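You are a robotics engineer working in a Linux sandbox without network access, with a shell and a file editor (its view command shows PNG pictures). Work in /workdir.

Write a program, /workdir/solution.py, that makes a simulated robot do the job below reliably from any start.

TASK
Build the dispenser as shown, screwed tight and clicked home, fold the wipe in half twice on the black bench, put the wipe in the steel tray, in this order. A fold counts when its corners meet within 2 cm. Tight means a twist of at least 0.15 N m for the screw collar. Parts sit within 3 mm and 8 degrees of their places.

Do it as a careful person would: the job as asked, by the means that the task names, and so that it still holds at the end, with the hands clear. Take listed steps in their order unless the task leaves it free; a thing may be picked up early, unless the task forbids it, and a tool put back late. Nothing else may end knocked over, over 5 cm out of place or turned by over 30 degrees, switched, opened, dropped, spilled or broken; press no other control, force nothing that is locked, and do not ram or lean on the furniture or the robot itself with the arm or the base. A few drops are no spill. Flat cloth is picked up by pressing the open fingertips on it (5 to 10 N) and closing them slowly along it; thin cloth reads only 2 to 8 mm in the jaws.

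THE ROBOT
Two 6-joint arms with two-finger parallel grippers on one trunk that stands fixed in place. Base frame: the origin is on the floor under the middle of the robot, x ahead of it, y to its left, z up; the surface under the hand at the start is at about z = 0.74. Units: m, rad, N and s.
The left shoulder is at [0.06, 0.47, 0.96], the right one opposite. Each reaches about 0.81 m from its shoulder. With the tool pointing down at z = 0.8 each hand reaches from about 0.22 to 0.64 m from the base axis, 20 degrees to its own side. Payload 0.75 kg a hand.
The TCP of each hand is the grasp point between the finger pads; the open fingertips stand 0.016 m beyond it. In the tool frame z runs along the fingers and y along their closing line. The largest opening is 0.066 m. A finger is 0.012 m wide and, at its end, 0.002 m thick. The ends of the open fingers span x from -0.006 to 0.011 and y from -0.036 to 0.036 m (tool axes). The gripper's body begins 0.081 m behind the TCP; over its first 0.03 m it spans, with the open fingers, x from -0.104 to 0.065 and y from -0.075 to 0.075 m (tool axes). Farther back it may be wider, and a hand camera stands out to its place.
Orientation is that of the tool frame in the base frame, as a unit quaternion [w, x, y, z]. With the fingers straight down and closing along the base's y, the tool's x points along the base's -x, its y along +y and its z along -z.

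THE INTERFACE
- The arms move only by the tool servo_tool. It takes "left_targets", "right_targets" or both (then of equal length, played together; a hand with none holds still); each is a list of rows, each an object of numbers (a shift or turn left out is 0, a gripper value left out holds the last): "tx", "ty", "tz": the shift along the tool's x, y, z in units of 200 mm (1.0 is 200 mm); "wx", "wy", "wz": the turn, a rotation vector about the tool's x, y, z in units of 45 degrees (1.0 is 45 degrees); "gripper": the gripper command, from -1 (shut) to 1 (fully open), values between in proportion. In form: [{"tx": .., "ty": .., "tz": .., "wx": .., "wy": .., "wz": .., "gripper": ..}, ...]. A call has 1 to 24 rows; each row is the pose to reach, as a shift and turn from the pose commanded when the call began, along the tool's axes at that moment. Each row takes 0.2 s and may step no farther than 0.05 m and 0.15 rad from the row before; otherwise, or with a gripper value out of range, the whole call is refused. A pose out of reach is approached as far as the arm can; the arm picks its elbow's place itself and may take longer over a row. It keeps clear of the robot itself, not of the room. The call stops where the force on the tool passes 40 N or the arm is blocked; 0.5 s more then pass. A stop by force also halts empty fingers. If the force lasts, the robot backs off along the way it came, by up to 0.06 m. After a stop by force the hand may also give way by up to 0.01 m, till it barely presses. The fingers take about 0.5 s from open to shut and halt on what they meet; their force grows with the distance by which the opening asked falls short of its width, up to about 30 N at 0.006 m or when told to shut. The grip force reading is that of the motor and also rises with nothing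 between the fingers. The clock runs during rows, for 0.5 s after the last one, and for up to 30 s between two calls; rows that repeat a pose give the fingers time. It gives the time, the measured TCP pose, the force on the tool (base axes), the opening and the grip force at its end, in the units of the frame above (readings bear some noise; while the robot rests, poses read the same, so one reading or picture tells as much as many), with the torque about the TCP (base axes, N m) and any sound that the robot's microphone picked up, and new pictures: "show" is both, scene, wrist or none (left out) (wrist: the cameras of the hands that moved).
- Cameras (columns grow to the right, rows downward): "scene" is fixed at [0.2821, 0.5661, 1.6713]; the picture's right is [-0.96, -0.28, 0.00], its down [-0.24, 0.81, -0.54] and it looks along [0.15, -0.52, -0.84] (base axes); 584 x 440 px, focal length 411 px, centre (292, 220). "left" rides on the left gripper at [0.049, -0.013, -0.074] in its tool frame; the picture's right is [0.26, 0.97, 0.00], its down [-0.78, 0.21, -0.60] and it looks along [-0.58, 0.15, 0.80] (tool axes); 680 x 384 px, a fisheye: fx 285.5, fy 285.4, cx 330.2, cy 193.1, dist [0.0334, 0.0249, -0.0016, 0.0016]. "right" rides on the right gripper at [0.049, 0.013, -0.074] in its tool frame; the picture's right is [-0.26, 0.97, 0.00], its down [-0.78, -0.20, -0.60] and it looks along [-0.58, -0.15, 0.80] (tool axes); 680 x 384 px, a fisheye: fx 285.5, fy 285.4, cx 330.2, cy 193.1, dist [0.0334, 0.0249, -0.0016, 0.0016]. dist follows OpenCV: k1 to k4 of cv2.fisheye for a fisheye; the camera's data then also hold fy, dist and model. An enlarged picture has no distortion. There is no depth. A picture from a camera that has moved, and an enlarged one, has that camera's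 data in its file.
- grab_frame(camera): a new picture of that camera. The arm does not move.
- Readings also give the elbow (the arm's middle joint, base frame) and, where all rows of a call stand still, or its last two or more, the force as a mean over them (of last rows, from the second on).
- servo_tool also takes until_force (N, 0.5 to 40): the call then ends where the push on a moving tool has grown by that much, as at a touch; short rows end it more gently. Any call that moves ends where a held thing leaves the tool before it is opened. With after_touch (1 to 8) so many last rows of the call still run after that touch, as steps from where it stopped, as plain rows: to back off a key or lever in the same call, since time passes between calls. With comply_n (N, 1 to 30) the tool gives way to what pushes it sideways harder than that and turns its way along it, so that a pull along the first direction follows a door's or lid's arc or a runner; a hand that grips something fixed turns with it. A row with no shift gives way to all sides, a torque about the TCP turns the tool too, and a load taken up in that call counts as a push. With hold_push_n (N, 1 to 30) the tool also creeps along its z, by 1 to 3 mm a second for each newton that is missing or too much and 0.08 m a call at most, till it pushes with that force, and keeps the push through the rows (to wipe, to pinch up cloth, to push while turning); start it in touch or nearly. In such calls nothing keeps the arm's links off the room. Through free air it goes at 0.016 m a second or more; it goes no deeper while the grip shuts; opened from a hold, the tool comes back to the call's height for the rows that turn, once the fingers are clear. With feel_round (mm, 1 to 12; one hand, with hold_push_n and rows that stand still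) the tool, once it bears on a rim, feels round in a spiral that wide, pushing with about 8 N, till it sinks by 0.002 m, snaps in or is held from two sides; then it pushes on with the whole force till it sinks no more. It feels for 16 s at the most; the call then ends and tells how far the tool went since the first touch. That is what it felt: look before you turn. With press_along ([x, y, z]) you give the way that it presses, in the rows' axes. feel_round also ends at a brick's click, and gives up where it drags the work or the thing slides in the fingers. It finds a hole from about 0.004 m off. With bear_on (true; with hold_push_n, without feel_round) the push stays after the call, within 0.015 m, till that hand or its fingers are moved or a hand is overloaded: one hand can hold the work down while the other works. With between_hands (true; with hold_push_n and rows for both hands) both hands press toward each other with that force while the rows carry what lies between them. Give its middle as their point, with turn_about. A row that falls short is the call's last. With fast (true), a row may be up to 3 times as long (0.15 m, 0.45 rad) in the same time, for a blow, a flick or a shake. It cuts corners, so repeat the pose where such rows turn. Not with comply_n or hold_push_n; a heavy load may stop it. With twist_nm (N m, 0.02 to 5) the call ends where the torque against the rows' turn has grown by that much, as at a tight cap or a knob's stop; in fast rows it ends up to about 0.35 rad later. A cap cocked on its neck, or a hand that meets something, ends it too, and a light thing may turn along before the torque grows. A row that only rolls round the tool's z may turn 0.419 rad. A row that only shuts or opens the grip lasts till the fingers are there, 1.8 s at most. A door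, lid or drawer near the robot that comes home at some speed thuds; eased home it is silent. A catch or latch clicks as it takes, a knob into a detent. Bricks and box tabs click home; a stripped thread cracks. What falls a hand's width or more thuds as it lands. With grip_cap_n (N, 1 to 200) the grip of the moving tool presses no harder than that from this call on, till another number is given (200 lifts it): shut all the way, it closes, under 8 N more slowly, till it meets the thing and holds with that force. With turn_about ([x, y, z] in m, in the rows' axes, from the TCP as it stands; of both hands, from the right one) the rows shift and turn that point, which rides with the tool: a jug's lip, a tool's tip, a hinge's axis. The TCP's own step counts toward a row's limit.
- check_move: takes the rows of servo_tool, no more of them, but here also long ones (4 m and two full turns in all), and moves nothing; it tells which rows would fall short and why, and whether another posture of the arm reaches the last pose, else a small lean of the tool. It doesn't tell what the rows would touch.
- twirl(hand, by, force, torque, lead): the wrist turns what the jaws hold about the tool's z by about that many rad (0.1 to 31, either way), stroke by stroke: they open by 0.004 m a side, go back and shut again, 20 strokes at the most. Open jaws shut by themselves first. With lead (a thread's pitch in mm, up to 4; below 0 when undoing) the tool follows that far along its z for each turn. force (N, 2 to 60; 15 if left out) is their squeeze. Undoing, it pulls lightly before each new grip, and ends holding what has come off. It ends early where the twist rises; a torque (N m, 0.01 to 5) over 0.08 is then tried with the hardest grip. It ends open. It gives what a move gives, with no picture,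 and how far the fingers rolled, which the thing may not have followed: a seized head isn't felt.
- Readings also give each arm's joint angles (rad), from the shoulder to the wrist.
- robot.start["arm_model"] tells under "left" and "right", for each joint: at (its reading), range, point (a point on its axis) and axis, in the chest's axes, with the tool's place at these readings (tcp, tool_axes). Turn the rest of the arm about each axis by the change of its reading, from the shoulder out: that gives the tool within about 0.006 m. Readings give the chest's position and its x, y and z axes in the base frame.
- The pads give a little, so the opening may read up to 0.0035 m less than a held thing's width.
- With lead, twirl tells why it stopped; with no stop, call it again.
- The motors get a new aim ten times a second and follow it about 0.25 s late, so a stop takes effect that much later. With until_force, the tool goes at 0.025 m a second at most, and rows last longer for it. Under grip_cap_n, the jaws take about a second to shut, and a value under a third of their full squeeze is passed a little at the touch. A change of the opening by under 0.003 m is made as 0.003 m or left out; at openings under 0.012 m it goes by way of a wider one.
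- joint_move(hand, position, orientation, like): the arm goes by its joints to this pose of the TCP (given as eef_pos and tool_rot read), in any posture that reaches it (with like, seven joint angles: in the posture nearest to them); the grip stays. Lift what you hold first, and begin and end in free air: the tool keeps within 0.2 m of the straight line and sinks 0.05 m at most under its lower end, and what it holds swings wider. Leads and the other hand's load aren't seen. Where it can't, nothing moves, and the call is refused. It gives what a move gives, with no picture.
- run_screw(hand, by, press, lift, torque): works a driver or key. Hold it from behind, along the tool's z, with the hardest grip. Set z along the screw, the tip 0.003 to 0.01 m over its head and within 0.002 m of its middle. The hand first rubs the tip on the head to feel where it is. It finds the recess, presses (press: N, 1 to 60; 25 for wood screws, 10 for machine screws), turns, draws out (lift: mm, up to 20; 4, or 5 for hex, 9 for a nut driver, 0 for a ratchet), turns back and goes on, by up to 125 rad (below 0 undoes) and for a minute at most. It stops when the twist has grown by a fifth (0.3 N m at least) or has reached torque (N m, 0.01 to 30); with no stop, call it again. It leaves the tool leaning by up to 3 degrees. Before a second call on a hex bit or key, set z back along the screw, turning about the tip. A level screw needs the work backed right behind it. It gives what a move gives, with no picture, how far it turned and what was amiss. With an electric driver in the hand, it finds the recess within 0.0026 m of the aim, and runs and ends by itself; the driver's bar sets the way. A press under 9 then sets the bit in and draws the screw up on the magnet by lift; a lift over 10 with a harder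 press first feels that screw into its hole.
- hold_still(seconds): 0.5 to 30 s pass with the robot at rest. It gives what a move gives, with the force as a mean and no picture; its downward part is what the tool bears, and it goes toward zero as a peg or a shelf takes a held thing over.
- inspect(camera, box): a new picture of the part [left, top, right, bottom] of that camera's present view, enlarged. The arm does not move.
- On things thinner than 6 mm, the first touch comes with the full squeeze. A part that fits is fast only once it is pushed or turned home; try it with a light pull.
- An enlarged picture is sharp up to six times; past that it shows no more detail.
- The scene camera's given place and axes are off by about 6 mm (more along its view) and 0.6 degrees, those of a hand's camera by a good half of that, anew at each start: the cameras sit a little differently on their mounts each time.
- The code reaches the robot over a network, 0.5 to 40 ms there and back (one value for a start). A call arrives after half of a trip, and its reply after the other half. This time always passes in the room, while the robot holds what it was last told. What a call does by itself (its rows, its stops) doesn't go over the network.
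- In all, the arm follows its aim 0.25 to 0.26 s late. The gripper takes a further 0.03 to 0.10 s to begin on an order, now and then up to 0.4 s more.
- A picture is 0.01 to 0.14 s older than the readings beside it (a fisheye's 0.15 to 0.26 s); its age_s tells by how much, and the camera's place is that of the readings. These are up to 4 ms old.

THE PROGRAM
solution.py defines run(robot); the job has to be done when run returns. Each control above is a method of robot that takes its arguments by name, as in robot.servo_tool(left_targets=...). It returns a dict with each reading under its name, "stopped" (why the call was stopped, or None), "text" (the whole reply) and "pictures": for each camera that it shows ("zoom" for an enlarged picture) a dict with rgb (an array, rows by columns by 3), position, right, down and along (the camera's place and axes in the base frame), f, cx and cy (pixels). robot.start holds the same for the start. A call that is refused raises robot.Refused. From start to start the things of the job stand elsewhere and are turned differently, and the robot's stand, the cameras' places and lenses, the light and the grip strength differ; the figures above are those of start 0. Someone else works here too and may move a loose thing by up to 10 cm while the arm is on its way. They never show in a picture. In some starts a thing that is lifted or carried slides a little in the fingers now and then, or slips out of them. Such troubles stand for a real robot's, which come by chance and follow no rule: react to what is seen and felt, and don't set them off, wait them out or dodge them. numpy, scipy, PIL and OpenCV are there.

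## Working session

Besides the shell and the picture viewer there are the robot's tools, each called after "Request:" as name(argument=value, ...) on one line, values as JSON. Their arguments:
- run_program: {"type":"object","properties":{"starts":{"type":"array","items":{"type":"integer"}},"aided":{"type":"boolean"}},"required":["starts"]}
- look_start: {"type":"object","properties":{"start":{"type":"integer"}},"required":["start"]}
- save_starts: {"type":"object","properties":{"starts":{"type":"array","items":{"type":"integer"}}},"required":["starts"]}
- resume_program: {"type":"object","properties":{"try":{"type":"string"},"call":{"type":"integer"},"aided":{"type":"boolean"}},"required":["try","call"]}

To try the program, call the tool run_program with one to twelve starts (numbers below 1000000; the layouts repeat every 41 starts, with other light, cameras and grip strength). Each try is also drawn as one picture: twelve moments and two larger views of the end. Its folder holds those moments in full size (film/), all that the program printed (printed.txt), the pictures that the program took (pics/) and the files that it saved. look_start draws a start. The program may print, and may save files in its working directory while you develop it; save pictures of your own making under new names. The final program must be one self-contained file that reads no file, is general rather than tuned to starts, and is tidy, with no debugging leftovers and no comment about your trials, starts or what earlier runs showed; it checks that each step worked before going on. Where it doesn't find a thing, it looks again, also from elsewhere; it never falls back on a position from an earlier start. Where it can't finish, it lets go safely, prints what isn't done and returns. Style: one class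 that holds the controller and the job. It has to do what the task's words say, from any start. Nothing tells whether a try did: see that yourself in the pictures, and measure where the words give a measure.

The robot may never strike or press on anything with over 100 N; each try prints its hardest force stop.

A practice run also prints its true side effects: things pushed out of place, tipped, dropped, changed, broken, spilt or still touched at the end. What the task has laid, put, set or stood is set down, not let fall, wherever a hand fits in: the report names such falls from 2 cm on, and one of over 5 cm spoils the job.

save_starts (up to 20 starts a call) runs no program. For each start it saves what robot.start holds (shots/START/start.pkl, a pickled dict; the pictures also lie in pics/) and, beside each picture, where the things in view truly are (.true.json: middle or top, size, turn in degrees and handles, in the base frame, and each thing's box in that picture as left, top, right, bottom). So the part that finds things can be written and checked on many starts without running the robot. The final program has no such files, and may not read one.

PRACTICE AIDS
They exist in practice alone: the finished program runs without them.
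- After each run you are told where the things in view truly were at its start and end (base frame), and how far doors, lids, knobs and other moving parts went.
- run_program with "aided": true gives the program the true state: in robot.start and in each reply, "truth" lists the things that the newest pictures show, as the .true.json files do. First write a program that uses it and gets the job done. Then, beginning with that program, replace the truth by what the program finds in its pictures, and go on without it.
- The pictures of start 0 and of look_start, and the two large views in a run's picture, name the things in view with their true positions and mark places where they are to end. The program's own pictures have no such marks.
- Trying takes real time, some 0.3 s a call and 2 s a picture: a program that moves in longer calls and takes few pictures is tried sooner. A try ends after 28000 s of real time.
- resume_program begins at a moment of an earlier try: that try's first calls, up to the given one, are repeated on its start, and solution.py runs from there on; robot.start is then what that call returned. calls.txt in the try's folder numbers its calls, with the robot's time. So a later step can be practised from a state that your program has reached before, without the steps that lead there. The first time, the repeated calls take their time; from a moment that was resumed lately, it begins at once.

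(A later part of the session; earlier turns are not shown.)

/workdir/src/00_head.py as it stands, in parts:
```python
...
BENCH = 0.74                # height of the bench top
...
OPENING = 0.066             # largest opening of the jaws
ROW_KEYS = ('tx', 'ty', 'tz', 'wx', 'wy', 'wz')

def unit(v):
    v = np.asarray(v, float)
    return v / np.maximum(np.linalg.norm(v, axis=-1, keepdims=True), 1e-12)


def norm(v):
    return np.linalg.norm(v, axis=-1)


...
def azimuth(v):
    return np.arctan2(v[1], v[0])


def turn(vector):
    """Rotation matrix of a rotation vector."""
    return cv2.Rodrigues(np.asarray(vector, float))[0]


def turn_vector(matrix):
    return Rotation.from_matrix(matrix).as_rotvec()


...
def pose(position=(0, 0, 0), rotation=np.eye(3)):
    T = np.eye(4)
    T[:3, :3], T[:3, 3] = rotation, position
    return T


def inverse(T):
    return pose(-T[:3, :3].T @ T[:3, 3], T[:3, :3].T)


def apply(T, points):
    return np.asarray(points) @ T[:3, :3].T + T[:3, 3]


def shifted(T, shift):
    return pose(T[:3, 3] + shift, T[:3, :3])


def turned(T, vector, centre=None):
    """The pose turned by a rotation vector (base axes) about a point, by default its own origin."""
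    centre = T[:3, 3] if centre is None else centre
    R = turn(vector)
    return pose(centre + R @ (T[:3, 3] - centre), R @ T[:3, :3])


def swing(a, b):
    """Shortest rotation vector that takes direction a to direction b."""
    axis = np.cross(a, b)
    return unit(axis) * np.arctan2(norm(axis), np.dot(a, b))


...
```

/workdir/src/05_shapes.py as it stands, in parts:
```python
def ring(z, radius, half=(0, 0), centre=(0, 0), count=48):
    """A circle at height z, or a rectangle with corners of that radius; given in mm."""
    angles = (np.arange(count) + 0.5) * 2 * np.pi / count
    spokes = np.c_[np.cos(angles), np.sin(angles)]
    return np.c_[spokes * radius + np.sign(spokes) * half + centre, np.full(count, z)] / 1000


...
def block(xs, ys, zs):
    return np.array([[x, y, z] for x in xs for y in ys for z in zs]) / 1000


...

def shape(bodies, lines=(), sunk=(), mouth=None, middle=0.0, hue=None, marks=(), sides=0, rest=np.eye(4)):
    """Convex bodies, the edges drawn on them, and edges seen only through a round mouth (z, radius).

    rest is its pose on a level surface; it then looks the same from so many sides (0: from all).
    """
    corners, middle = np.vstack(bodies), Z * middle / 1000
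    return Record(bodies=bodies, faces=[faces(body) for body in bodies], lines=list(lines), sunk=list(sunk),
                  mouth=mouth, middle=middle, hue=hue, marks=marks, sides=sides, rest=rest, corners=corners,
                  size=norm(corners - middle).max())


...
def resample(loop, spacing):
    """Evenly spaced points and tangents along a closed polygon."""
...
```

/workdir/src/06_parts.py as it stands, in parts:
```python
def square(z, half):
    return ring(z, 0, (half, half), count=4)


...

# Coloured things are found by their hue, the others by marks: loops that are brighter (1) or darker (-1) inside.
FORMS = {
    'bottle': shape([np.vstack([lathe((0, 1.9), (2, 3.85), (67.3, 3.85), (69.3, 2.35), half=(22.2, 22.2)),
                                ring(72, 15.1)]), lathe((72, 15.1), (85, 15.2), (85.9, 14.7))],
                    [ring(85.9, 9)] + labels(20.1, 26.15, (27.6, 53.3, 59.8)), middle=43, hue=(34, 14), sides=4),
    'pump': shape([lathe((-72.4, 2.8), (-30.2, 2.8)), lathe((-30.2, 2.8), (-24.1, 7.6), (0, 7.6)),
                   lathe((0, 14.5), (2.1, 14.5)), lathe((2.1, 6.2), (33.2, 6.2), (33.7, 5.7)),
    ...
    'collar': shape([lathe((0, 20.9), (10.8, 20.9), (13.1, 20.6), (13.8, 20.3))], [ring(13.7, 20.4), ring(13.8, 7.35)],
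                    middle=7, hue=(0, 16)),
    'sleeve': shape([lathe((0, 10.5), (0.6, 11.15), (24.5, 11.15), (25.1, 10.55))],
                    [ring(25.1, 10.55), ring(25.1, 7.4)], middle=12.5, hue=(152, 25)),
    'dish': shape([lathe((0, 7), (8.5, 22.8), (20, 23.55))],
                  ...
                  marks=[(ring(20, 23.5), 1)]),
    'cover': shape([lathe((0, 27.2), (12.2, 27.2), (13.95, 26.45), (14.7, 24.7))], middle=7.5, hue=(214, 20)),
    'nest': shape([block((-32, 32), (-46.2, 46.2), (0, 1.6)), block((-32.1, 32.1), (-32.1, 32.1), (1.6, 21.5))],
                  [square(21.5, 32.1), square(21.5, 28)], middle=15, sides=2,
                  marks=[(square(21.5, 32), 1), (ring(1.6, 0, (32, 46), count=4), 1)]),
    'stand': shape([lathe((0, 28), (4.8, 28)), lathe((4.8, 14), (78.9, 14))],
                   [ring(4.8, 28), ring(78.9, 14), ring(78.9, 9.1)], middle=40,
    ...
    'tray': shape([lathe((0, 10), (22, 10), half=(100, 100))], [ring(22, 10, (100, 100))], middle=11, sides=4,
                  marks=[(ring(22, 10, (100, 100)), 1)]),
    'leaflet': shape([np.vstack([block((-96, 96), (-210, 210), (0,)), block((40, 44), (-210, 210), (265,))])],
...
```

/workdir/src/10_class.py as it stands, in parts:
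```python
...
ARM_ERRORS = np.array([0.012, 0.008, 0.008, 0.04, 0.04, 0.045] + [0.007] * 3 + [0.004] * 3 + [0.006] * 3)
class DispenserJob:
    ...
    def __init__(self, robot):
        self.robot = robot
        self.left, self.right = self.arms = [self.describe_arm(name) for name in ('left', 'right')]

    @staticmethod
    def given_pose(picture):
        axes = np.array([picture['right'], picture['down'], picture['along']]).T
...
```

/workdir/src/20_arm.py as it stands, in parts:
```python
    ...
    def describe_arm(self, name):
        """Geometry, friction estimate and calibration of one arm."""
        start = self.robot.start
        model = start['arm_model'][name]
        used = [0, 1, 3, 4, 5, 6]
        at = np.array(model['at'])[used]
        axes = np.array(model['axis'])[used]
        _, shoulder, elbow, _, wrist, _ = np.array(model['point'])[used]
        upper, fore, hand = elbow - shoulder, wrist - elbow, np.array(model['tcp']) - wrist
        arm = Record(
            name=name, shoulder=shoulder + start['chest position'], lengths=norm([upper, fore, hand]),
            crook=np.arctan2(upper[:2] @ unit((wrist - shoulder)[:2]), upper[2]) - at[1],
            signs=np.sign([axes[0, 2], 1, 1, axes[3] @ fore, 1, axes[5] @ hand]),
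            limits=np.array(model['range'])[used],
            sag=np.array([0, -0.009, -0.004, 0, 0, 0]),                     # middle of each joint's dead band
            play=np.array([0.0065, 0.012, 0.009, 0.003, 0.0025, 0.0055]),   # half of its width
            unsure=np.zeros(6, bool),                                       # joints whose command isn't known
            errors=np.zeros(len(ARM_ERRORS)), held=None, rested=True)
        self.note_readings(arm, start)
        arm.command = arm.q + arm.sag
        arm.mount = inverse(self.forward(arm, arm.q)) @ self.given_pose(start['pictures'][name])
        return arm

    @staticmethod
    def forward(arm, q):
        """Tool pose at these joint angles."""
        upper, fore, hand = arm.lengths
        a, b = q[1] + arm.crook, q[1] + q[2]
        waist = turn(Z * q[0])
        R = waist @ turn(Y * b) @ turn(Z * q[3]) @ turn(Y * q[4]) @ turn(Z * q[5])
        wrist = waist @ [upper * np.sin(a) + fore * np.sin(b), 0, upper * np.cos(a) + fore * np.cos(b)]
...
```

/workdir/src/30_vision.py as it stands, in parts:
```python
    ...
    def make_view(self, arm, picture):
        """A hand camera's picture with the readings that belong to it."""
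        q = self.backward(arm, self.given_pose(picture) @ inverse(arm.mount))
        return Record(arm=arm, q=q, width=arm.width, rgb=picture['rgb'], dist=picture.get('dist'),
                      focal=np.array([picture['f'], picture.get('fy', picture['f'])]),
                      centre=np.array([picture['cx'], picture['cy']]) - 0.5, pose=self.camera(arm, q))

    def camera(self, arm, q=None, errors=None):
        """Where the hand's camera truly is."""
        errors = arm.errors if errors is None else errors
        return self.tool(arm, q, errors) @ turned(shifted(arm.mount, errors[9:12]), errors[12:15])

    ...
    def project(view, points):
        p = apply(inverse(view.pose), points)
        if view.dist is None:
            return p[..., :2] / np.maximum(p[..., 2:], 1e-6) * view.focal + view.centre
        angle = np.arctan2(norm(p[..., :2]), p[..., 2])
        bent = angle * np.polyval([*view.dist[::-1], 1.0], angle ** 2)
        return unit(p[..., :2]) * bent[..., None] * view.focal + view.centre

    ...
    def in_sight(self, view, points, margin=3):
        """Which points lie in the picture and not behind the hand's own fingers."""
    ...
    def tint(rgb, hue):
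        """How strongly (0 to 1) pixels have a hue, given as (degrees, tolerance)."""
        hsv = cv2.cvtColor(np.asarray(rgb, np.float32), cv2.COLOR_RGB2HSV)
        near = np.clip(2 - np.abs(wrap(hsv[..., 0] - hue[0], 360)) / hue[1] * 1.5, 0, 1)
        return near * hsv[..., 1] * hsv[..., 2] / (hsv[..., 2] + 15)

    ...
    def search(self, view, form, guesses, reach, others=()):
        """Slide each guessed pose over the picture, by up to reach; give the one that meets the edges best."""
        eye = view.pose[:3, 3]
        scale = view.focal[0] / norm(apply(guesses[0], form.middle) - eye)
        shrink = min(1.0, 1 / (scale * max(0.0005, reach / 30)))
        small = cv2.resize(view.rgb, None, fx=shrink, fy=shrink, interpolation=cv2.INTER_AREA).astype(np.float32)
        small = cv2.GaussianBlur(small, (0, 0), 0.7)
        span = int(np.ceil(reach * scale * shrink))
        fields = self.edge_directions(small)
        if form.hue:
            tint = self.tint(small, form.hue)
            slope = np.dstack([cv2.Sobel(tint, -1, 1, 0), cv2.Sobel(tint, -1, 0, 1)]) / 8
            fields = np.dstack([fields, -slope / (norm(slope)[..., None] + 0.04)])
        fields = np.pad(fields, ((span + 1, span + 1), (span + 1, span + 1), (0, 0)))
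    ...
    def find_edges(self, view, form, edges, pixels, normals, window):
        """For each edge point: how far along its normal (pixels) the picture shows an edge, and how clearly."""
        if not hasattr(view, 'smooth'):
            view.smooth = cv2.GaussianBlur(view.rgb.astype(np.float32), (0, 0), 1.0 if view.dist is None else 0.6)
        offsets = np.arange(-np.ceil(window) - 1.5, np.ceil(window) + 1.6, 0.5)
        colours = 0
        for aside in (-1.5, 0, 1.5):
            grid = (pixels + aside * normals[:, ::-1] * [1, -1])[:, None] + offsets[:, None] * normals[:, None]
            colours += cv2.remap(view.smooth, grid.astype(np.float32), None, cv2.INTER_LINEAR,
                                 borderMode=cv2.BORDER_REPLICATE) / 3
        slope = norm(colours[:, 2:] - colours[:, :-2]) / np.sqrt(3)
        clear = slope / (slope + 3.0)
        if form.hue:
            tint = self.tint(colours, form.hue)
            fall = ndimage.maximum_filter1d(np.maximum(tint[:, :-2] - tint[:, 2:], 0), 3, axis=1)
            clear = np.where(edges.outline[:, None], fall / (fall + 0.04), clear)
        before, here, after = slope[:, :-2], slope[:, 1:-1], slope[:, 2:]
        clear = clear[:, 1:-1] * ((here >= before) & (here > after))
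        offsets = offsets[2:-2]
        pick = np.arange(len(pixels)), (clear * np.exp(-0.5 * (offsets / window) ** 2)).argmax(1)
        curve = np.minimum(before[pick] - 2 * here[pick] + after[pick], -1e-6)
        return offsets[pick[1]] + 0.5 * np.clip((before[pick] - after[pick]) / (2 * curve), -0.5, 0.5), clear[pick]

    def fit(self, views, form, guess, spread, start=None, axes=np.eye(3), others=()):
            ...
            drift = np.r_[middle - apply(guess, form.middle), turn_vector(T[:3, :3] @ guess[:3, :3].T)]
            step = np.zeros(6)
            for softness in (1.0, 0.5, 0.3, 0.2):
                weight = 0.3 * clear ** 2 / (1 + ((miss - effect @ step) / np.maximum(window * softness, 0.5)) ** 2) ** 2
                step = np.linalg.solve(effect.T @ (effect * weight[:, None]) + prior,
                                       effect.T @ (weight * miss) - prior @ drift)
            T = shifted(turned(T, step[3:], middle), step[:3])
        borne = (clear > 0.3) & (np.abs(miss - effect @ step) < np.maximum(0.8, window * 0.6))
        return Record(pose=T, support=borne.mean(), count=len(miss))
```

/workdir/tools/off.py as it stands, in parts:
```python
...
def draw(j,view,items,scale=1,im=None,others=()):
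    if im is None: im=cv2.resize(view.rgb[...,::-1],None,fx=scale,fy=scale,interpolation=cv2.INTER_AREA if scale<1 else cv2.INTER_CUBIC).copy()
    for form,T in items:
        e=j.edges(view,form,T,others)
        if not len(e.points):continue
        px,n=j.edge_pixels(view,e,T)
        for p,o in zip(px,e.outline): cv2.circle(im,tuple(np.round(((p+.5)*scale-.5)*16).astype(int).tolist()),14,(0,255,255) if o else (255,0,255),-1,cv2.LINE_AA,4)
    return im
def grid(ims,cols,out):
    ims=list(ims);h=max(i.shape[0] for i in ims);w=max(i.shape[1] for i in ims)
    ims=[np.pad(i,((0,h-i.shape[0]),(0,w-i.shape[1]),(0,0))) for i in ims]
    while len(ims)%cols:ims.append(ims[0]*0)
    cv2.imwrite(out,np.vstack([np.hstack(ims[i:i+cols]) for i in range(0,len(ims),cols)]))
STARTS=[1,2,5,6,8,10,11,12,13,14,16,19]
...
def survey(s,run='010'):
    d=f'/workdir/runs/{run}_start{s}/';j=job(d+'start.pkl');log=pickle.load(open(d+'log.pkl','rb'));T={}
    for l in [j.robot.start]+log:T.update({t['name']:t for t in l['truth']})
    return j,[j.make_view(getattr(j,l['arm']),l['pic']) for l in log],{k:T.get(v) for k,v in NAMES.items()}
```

View /workdir/tmp/a.png

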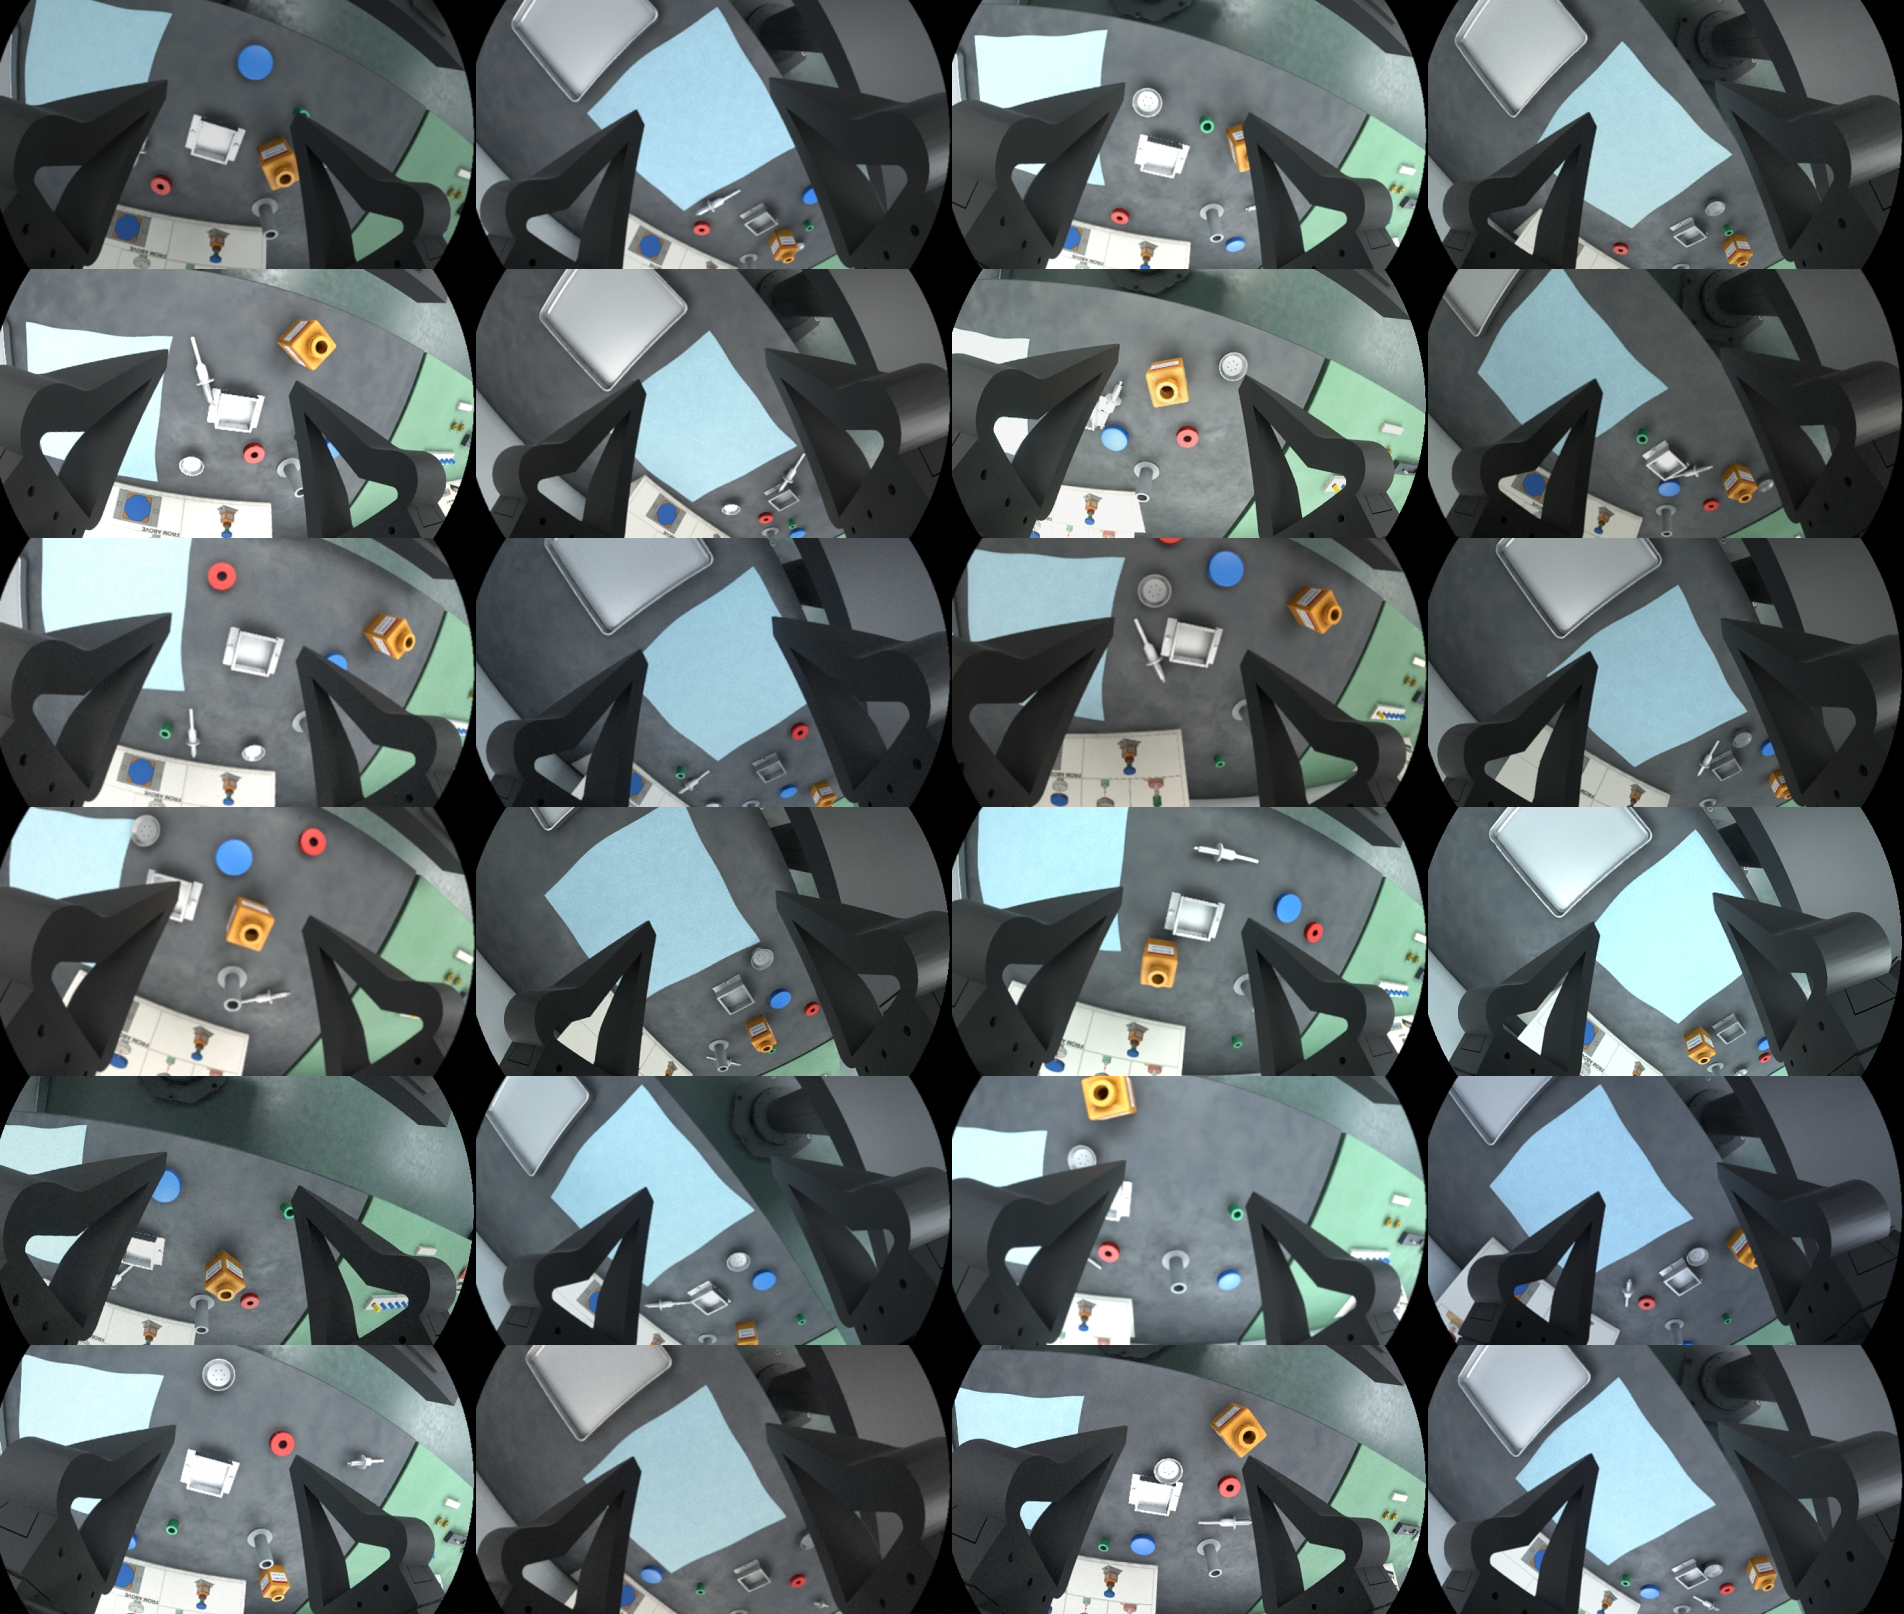

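```bash
cd /workdir && python - <<'E'
s=open('src/05_shapes.py').read()
s=s.replace("marks=(), sides=0, rest=np.eye(4)):","marks=(), blur=1.2, sides=0,\n          rest=np.eye(4)):").replace("marks=marks, sides=sides, rest=rest, corners=corners,\n                  size","marks=marks, blur=blur / 1000, sides=sides, rest=rest,\n                  corners=corners, size")
s=s.replace("    rest is its pose","    marks are loops inside which it is brighter or more coloured (1) or darker (-1), true to within blur.\n    rest is its pose")
open('src/05_shapes.py','w').write(s)
s=open('src/06_parts.py').read()
s=s.replace("# Coloured things are found by their hue, the others by marks: loops that are brighter (1) or darker (-1) inside.\n","")
s=s.replace("hue=(34, 14), sides=4),","hue=(34, 14), sides=4,\n                    marks=[(square(62, 27), 1)], blur=4),")
s=s.replace("hue=(0, 16)),","hue=(0, 16), marks=[(ring(10, 21), 1)], blur=3),")
s=s.replace("hue=(152, 25)),","hue=(152, 25),\n                    marks=[(ring(16, 12), 1)], blur=3),")
s=s.replace("hue=(214, 20)),","hue=(214, 20),\n                   marks=[(ring(10, 27.5), 1)], blur=3),")
s=s.replace("marks=[(ring(22, 10, (100, 100)), 1)]),","marks=[(ring(22, 10, (100, 100)), 1)], blur=4),").replace("count=4), 1)]),\n}","""count=4), 1)], blur=5),
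    'wipe': shape([block((-152, 152), (-152, 152), (0, 1))], hue=(195, 30), sides=4, marks=[(square(1, 152), 1)],
                  blur=12),
    'corner': shape([block((0, 300), (0, 300), (0, 1))], middle=1, sides=1,
                    marks=[(np.array([[0, 0, 1], [30, 0, 1], [0, 30, 1]]) / 1000, 1.6)], blur=1.5),
}""")
open('src/06_parts.py','w').write(s)
s=open('src/30_vision.py').read()
s=s.replace("""        return Record(arm=arm, q=q, width=arm.width, rgb=picture['rgb'], dist=picture.get('dist'),""","""        return Record(arm=arm, q=q, width=arm.width, rgb=picture['rgb'] * arm.balance, dist=picture.get('dist'),""")
s=s.replace("view.rgb.astype(np.float32)","view.rgb").replace("interpolation=cv2.INTER_AREA).astype(np.float32)","interpolation=cv2.INTER_AREA)")
s=s.replace("""        return Record(pose=T, support=borne.mean(), count=len(miss))""","""        return Record(pose=T, support=borne.mean(), count=len(miss), firmness=effect.T @ (effect * weight[:, None]),
                      pull=effect.T @ (weight * (miss - effect @ step)))""")
s=s.replace("""    def camera(self""","""    @staticmethod
    def white_balance(rgb):
        \"\"\"Gains that take the colour cast out of a picture of mostly grey things.\"\"\"
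        pixels = rgb[(rgb.min(2) > 35) & (rgb.max(2) < 160)].astype(np.float32)
        return 1 / np.median(pixels / pixels.mean(1, keepdims=True), axis=0)

    def camera(self""")
open('src/30_vision.py','w').write(s)
s=open('src/20_arm.py').read()
s=s.replace("held=None, rested=True)","held=None, rested=True,\n            balance=self.white_balance(start['pictures'][name]['rgb']))")
open('src/20_arm.py','w').write(s)
s=open('src/10_class.py').read()
s=s.replace("for name in ('left', 'right')]\n","for name in ('left', 'right')]\n        self.places = {}        # where each thing that isn't in a hand stands\n        self.sightings = []     # what the cameras have seen of these places\n")
open('src/10_class.py','w').write(s)
s=open('tools/off.py').read()
s=s.replace("im=cv2.resize(view.rgb[...,::-1],","im=cv2.resize(view.rgb[...,::-1].clip(0,255).astype(np.uint8),")
open('tools/off.py','w').write(s)
E
python - <<'E'
s=open('/workdir/src/06_parts.py').read()
s=s.replace("""    'corner': shape([block((0, 300), (0, 300), (0, 1))], middle=1, sides=1,""","""    'corner': shape([], [np.array([[0, 0, 1], [22, 0, 1], [0, 0, 1], [0, 22, 1]]) / 1000], middle=1, sides=1,""")
open('/workdir/src/06_parts.py','w').write(s)
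s=open('/workdir/src/05_shapes.py').read()
s=s.replace("np.vstack(bodies), Z","np.vstack([*bodies, *lines]), Z")
open('/workdir/src/05_shapes.py','w').write(s)
E
cat > src/40_survey.py <<'E'

    # ------------------------------------------------------------------ finding things

    def chart(self, view, origin, cell, counts, height):
        """The picture laid onto a level grid (rows along x), and how well each cell is seen; counts divide by 4."""
        coarse = np.moveaxis(np.mgrid[:counts[0] // 4, :counts[1] // 4], 0, 2) * 4 + 1.5
        points = np.dstack([origin + coarse * cell, np.full(coarse.shape[:2], height)])
        seen = self.in_sight(view, points.reshape(-1, 3)).reshape(points.shape[:2])
        weight = seen * np.clip(3 * unit(view.pose[:3, 3] - points)[..., 2] - 1.2, 0, 1)
        table = cv2.resize(np.dstack([self.project(view, points), seen, weight]).astype(np.float32), None, fx=4, fy=4)
        image = cv2.remap(view.rgb, table[..., :2].copy(), None, cv2.INTER_LINEAR, borderMode=cv2.BORDER_REPLICATE)
        return image, table[..., 3] * (table[..., 2] > 0.7)

    def slopes(self, views, form, origin, cell, counts, height):
        """Mean over the views of the direction in which the shape's colour, or the brightness, falls off."""
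        total, weights = 0, 0.4 * (len(views) > 1) + 1e-3
        width = form.blur / cell
        for view in views:
            image, weight = self.chart(view, origin, cell, counts, height)
            field = self.tint(image, form.hue) if form.hue else 0.6 * np.log(image.mean(2) + 20)
            seen = (weight > 0).astype(np.float32)
            field = cv2.GaussianBlur(field * seen, (0, 0), width) / (cv2.GaussianBlur(seen, (0, 0), width) + 1e-6)
            slope = -np.dstack(np.gradient(field)) * width * 2.5
            total += slope * (weight / (norm(slope) + 0.15))[..., None]
            weights += weight[..., None]
        return (total / weights).astype(np.float32)

    def candidates(self, form, views, centre, reach, yaws=None, count=1):
        """The likeliest resting poses of a shape within reach (along x and y) of a centre, each with its score."""
        cell = max(0.0015, form.blur / 1.3)
        counts = 4 * np.ceil((np.broadcast_to(reach, 2) + 1.3 * form.size) / (2 * cell)).astype(int)
        origin = np.asarray(centre)[:2] - (counts - 1) * cell / 2
        if yaws is None:
            yaws = np.arange(0, 2 * np.pi / form.sides, 3 * cell / form.size) if form.sides else [0.0]
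        fields = {height: self.slopes(views, form, origin, cell, counts, BENCH + height)
                  for height in {loop[0, 2] for loop, _ in form.marks}}
        half = int(max(norm(loop[:, :2]).max() for loop, _ in form.marks) / cell) + 2
        samples = [(*resample(loop, cell / 2), sign) for loop, sign in form.marks]
        scores = []
        for yaw in yaws:
            kernels = {height: np.zeros((2 * half + 1, 2 * half + 1, 2), np.float32) for height in fields}
            for (loop, _), (points, tangents, sign) in zip(form.marks, samples):
                R = turn(Z * yaw)[:2]
                cells = np.round(points @ R.T / cell).astype(int) + half
                np.add.at(kernels[loop[0, 2]], tuple(cells.T), sign * np.cross(tangents, Z) @ R.T)
            scores.append(sum(cv2.filter2D(fields[height][..., i], -1, kernel[..., i], borderType=cv2.BORDER_CONSTANT)
                              for height, kernel in kernels.items() for i in (0, 1)))
        best = np.max(scores, axis=0) / sum(len(points) for points, _, _ in samples)
        peaks = np.argwhere(best == ndimage.maximum_filter(best, half))
        peaks = peaks[np.all(np.abs(peaks - (counts - 1) / 2) * cell <= reach, axis=1)]
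        found = []
        for i, k in sorted(peaks, key=lambda peak: -best[tuple(peak)])[:count]:
            yaw = yaws[np.argmax([score[i, k] for score in scores])]
            found.append(Record(score=best[i, k], pose=pose([*origin + [i * cell, k * cell], BENCH], turn(Z * yaw)) @ form.rest))
        return found

    # ------------------------------------------------------------------ calibration

    def set_place(self, name, T, form=None, spread=(1, 1, 0.0003, 0.002, 0.002, 1)):
        """Take a thing to stand at a new place, known so well beforehand."""
        self.places[name] = Record(form=form or FORMS[name], pose=T, guess=T, spread=np.array(spread, float))
        return self.places[name]

    def others(self, *names):
        """Shapes and poses of the things that may hide the named ones."""
        return [(place.form, place.pose) for name, place in self.places.items() if name not in names + ('wipe',)]

    def note_sighting(self, view, place, T, firmness, pull=np.zeros(6)):
        """Keep the pose at which a view shows a thing, and how firmly it shows that, in the camera's frame."""
        axes = np.kron(np.eye(2), view.pose[:3, :3])
        loosen = np.linalg.inv(np.eye(6) + firmness * np.square([0.0004] * 3 + [0.01] * 3))
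        self.sightings.append(Record(arm=view.arm, q=view.q, place=place, pose=inverse(view.pose) @ T,
                                     firmness=axes.T @ loosen @ firmness @ axes, pull=axes.T @ loosen @ pull))

    def note_bearing(self, view, place, T):
        ray = unit(apply(T, place.form.middle) - view.pose[:3, 3])
        self.note_sighting(view, place, T, np.pad(np.eye(3) - np.outer(ray, ray), (0, 3)) / place.form.blur ** 2)

    def calibrate(self, leniencies=(4, 3)):
        """Adjust the arms' errors and the things' places till all sightings agree as well as they can."""
        places = list({id(sighting.place): sighting.place for sighting in self.sightings}.values())
        n = len(ARM_ERRORS)
        slots = {id(arm): np.arange(n) + n * i for i, arm in enumerate(self.arms)}
        slots.update({id(place): np.arange(6) + 2 * n + 6 * i for i, place in enumerate(places)})
        for leniency in leniencies:
            prior = 1 / np.concatenate([ARM_ERRORS] * 2 + [place.spread for place in places]) ** 2
            matrix = np.diag(prior)
            vector = -prior * np.concatenate([arm.errors for arm in self.arms]
                                             + [offset(place.guess, place.pose, place.form.middle) for place in places])
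            cameras = {}
            for sighting in self.sightings:
                arm, place = sighting.arm, sighting.place
                if id(sighting.q) not in cameras:
                    camera = self.camera(arm, sighting.q)
                    nudged = [self.camera(arm, sighting.q, arm.errors + nudge) for nudge in 1e-4 * np.eye(n)]
                    cameras[id(sighting.q)] = camera, 1e4 * np.array([offset(camera, T) for T in nudged])
                camera, sway = cameras[id(sighting.q)]
                lever = apply(place.pose, place.form.middle) - camera[:3, 3]
                moved = np.c_[sway[:, :3] + np.cross(sway[:, 3:], lever), sway[:, 3:]]
                effect = np.kron(np.eye(2), camera[:3, :3].T) @ np.c_[-moved.T, np.eye(6)]
                miss = offset(sighting.pose, inverse(camera) @ place.pose, place.form.middle)
                sighting.misfit = np.sqrt(abs(miss @ sighting.firmness @ miss))
                weight = 1 / (1 + (sighting.misfit / leniency) ** 2)
                index = np.r_[slots[id(arm)], slots[id(place)]]
                matrix[np.ix_(index, index)] += weight * effect.T @ sighting.firmness @ effect
                vector[index] += weight * effect.T @ (sighting.pull - sighting.firmness @ miss)
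            step = np.linalg.solve(matrix, vector)
            for arm in self.arms:
                arm.errors += step[slots[id(arm)]]
            for place in places:
                shift, rotation = step[slots[id(place)]].reshape(2, 3)
                place.pose = shifted(turned(place.pose, rotation, apply(place.pose, place.form.middle)), shift)

    def recalibrate(self, views, leniencies):
        self.calibrate(leniencies)
        for view in views:
            view.pose = self.camera(view.arm, view.q)

    def rough_calibration(self, views):
        """Calibrate on what stands out in single pictures: the coloured parts and the wipe's corners."""
        for name in ('bottle', 'collar', 'sleeve', 'cover'):
            hits = [(view, hit) for view in views if view.arm is self.left
                    for hit in self.candidates(FORMS[name], [view], *PARTS_AREA) if hit.score > 0.5]
            groups = [[(view, hit) for view, hit in hits if norm((hit.pose - one.pose)[:3, 3]) < 0.06] for _, one in hits]
            group = max(groups, key=lambda members: sum(hit.score for _, hit in members), default=[])
            if len(group) > 1:
                place = self.set_place(name, pose(group[0][1].pose[:3, 3]))
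                for view, hit in group:
                    self.note_bearing(view, place, pose(hit.pose[:3, 3]))
        wipe = self.candidates(FORMS['wipe'], [view for view in views if view.arm is self.right], *WIPE_AREA)[0]
        for i in range(4):
            guess = wipe.pose @ turned(pose((-0.152, -0.152, 0)), Z * i * np.pi / 2, np.zeros(3))
            place = self.set_place(f'corner {i}', guess, FORMS['corner'])
            for view in views:
                for hit in self.candidates(place.form, [view], guess[:3, 3], 0.05, azimuth(guess[:, 0]) + np.arange(-2, 3) * 0.12):
                    if hit.score > 0.45:
                        self.note_bearing(view, place, hit.pose)
        self.recalibrate(views, (30, 10, 4, 2, 2))

    def locate(self, name, views, area):
        """Find a thing at rest in the area; tells whether the views bear it out."""
        form = FORMS[name]
        spread = (0.01, 0.01, 0.002, 0.03, 0.03, 0.1) if name == 'pump' else (0.01, 0.01, 0.0003, 0.002, 0.002, 0.1)
        hits = self.candidates(form, views, *area, count=3)
        for hit in hits:
            hit.fit = self.fit(views, form, hit.pose, spread, others=self.others(name))
        best = max(hits, key=lambda hit: hit.score + hit.fit.support)
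        self.set_place(name, best.pose, spread=(1, 1, *spread[2:5], 1)).pose = best.fit.pose
        return hits

    def fine_calibration(self, views):
        """Calibrate on the edges of all that has been located."""
        self.sightings = []
        for view in views:
            for name, place in self.places.items():
                if name not in ('leaflet', 'tray') and self.in_sight(view, apply(place.pose, [place.form.middle]))[0]:
                    fit = self.fit([view], place.form, place.pose, [0.003] * 3 + [0.01] * 3, others=self.others(name))
                    if fit.support > 0.55 and fit.count > 30:
                        self.note_sighting(view, place, fit.pose, 0.1 * fit.firmness, 0.1 * fit.pull)
        self.recalibrate(views, (8, 4, 3))
E
python - <<'E'
s=open('/workdir/src/00_head.py').read()
s=s.replace("ROW_KEYS =","PARTS_AREA = (0.50, 0.27), (0.31, 0.37)     # middle and half sizes of where things are looked for\nWIPE_AREA = (0.48, -0.08), (0.20, 0.28)\nTRAY_AREA = (0.48, -0.38), (0.20, 0.24)\nLEAFLET_AREA = (0.82, 0.15), (0.16, 0.30)\nROW_KEYS =")
s=s.replace("def swing(",'''def offset(A, B, point=(0, 0, 0)):
    """How far a point that rides with a pose shifts, and how far the pose turns, from A to B."""
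    return np.r_[apply(B, point) - apply(A, point), turn_vector(B[:3, :3] @ A[:3, :3].T)]


def swing(''')
open('/workdir/src/00_head.py','w').write(s)
E
cat > tmp/s1.py <<'E'
import sys;sys.path.insert(0,'tools')
from off import *
for s in (list(map(int,sys.argv[1:])) or STARTS):
    j,V,T=survey(s);t0=time.time();j.rough_calibration(V);t1=time.time()
    LV=[v for v in V if v.arm is j.left];RV=[v for v in V if v.arm is j.right]
    print('start',s,'rough',[(sum(x.arm is a for x in j.sightings),sum(x.misfit>2 for x in j.sightings if x.arm is a)) for a in j.arms],'%.1fs'%(t1-t0))
    e0=[a.errors.copy() for a in j.arms];H={}
    for n in('leaflet','bottle','collar','sleeve','cover','stand','nest','dish','pump','tray'):
        H[n]=j.locate(n,RV if n=='tray' else V if n=='leaflet' else LV,dict(tray=TRAY_AREA,leaflet=LEAFLET_AREA).get(n,PARTS_AREA))
    t2=time.time();j.fine_calibration(V);j.fine_calibration(V);t3=time.time()
    print('  fine',[(sum(x.arm is a for x in j.sightings),np.round(np.median([x.misfit for x in j.sightings if x.arm is a]),1)) for a in j.arms],'%.1fs %.1fs'%(t2-t1,t3-t2))
    for a,e in zip(j.arms,e0):print('  ',np.round(a.errors*1000).astype(int),np.round((a.errors-e)*1000).astype(int))
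    for n in H:
        p=j.places[n];d=(apply(p.pose,p.form.middle)-T[n]['centre'])[:2]*1000 if T[n] else [0,0]
        print('   %-8s'%n,np.round(d,1),' '.join('%.2f/%.2f'%(h.score,h.fit.support) for h in H[n]),'yaw %.0f'%np.degrees(azimuth(p.pose[:,0])),T[n]['yaw']) if n!='nest' else 0
    print('   nest',j.places['nest'].pose[:2,3]-T['stand']['centre'][:2],np.degrees(azimuth(j.places['nest'].pose[:,0])),' '.join('%.2f/%.2f'%(h.score,h.fit.support) for h in H['nest']))
    C=np.array(T['wipe']['own_corners']);print('   corners',*[np.round((p:=j.places[f'corner {i}'].pose[:3,3])[:2]*1000-C[norm(C-p).argmin(),:2]*1000) for i in range(4)])
    grid([draw(j,v,[(p.form,p.pose) for p in j.places.values()],1) for v in V[::2][:6]],2,'tmp/a.png')
    pickle.dump(dict(errors=[a.errors for a in j.arms],places={n:p.pose for n,p in j.places.items()}),open(f'tmp/world{s}.pkl','wb'))
E
sed -i "s/{k:T.get(v) for k,v in NAMES.items()}/dict({k:T.get(v) for k,v in NAMES.items()},nest=None)/" tools/off.py; python tools/build.py; export OMP_NUM_THREADS=1 OPENBLAS_NUM_THREADS=1; python tmp/s1.py 1 6
```

```text
start 1 rough [(18, np.int64(0)), (10, np.int64(2))] 2.7s
  fine [(47, np.float64(0.3)), (25, np.float64(0.2))] 20.4s 5.3s
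   [ 20  -6   2 -94  -9 -17   5   3   1  -1   1   4  -2   1   0] [ 11  -3   2 -10  -7   4   1   0   1  -1   0   3  -2   1   0]
   [ -6  -1  -2   0 -20  37  -5  -3  -5  -3   1   2   1  -1   0] [-7 -4 -3 -2  2  1 -1  0  0  0  1  2  1  1  0]
   leaflet  [ 3.7 -5. ] 0.36/0.51 yaw 7 -81.0
   bottle   [ 5.1 -6. ] 0.62/0.60 0.15/0.21 0.11/0.22 yaw 42 -137.0
   collar   [ 3.8 -7.4] 0.60/0.75 0.08/0.00 0.08/0.00 yaw 1 10.0
   sleeve   [ 5.3 -4.6] 0.56/0.55 0.10/0.12 0.10/0.15 yaw -1 -98.0
   cover    [ 4.1 -4.8] 0.64/0.66 0.30/0.00 0.26/0.00 yaw 1 -163.0
   stand    [ 6.4 -6.8] 0.36/0.64 0.20/0.20 0.12/0.29 yaw -1 -90.0
   dish     [ 6.4 -5.2] 0.34/0.57 0.28/0.26 0.22/0.30 yaw 0 75.0
   pump     [ 3.  -6.2] 0.34/0.73 0.20/0.59 0.15/0.22 yaw -10 75.0
   tray     [-0.4 -1.4] 0.58/0.64 0.15/0.27 yaw 0 -90.0
   nest [-0.115  -0.1504] 179.4047075058282 0.29/0.58 0.15/0.28 0.15/0.22
   corners [ 1. -6.] [ 3. -7.] [ 3. -6.] [ 3. -4.]
start 6 rough [(26, np.int64(0)), (10, np.int64(0))] 2.5s
  fine [(45, np.float64(0.3)), (32, np.float64(0.2))] 19.9s 5.2s
   [  7  -2   1 -37  -2  18   4   0   2  -2   2   0   0  -1   0] [-1  0  2 -4  0  5  0 -1 -1 -1  0  2  0  1  0]
   [  3   0   0 -18 -25  76  -4   0   0   0   0   0   3  -3   1] [ 2  3  1  0  3  6  0  1 -2  0  2 -1  2 -3  0]
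   leaflet  [12.8 -2. ] 0.35/0.68 0.22/0.48 yaw -166 -76.0
   bottle   [ 2.6 -3.4] 0.57/0.58 0.16/0.33 0.12/0.23 yaw 24 115.0
   collar   [ 3.8 -3.4] 0.63/0.54 0.11/0.38 0.07/0.27 yaw -0 -146.0
   sleeve   [ 2.1 -3.7] 0.46/0.88 0.14/0.21 0.13/0.23 yaw -1 94.0
   cover    [ 3.  -3.7] 0.54/0.56 0.07/0.01 0.05/0.08 yaw -0 -92.0
   stand    [ 3.5 -3.5] 0.32/0.56 0.13/0.27 0.13/0.53 yaw -1 -90.0
   dish     [ 3.9 -2.4] 0.37/0.77 0.27/0.33 0.17/0.55 yaw 1 -58.0
   pump     [ 4.  -2.8] 0.24/0.76 0.15/0.56 0.14/0.44 yaw 164 -109.0
   tray     [ 5.6 -4.5] 0.55/0.56 0.24/0.32 0.22/0.40 yaw -0 -90.0
   nest [-0.1167 -0.1483] -0.10255935781279599 0.23/0.66 0.18/0.25 0.16/0.37
   corners [ 2. -2.] [ 2. -4.] [ 2. -4.] [ 3. -5.]
```

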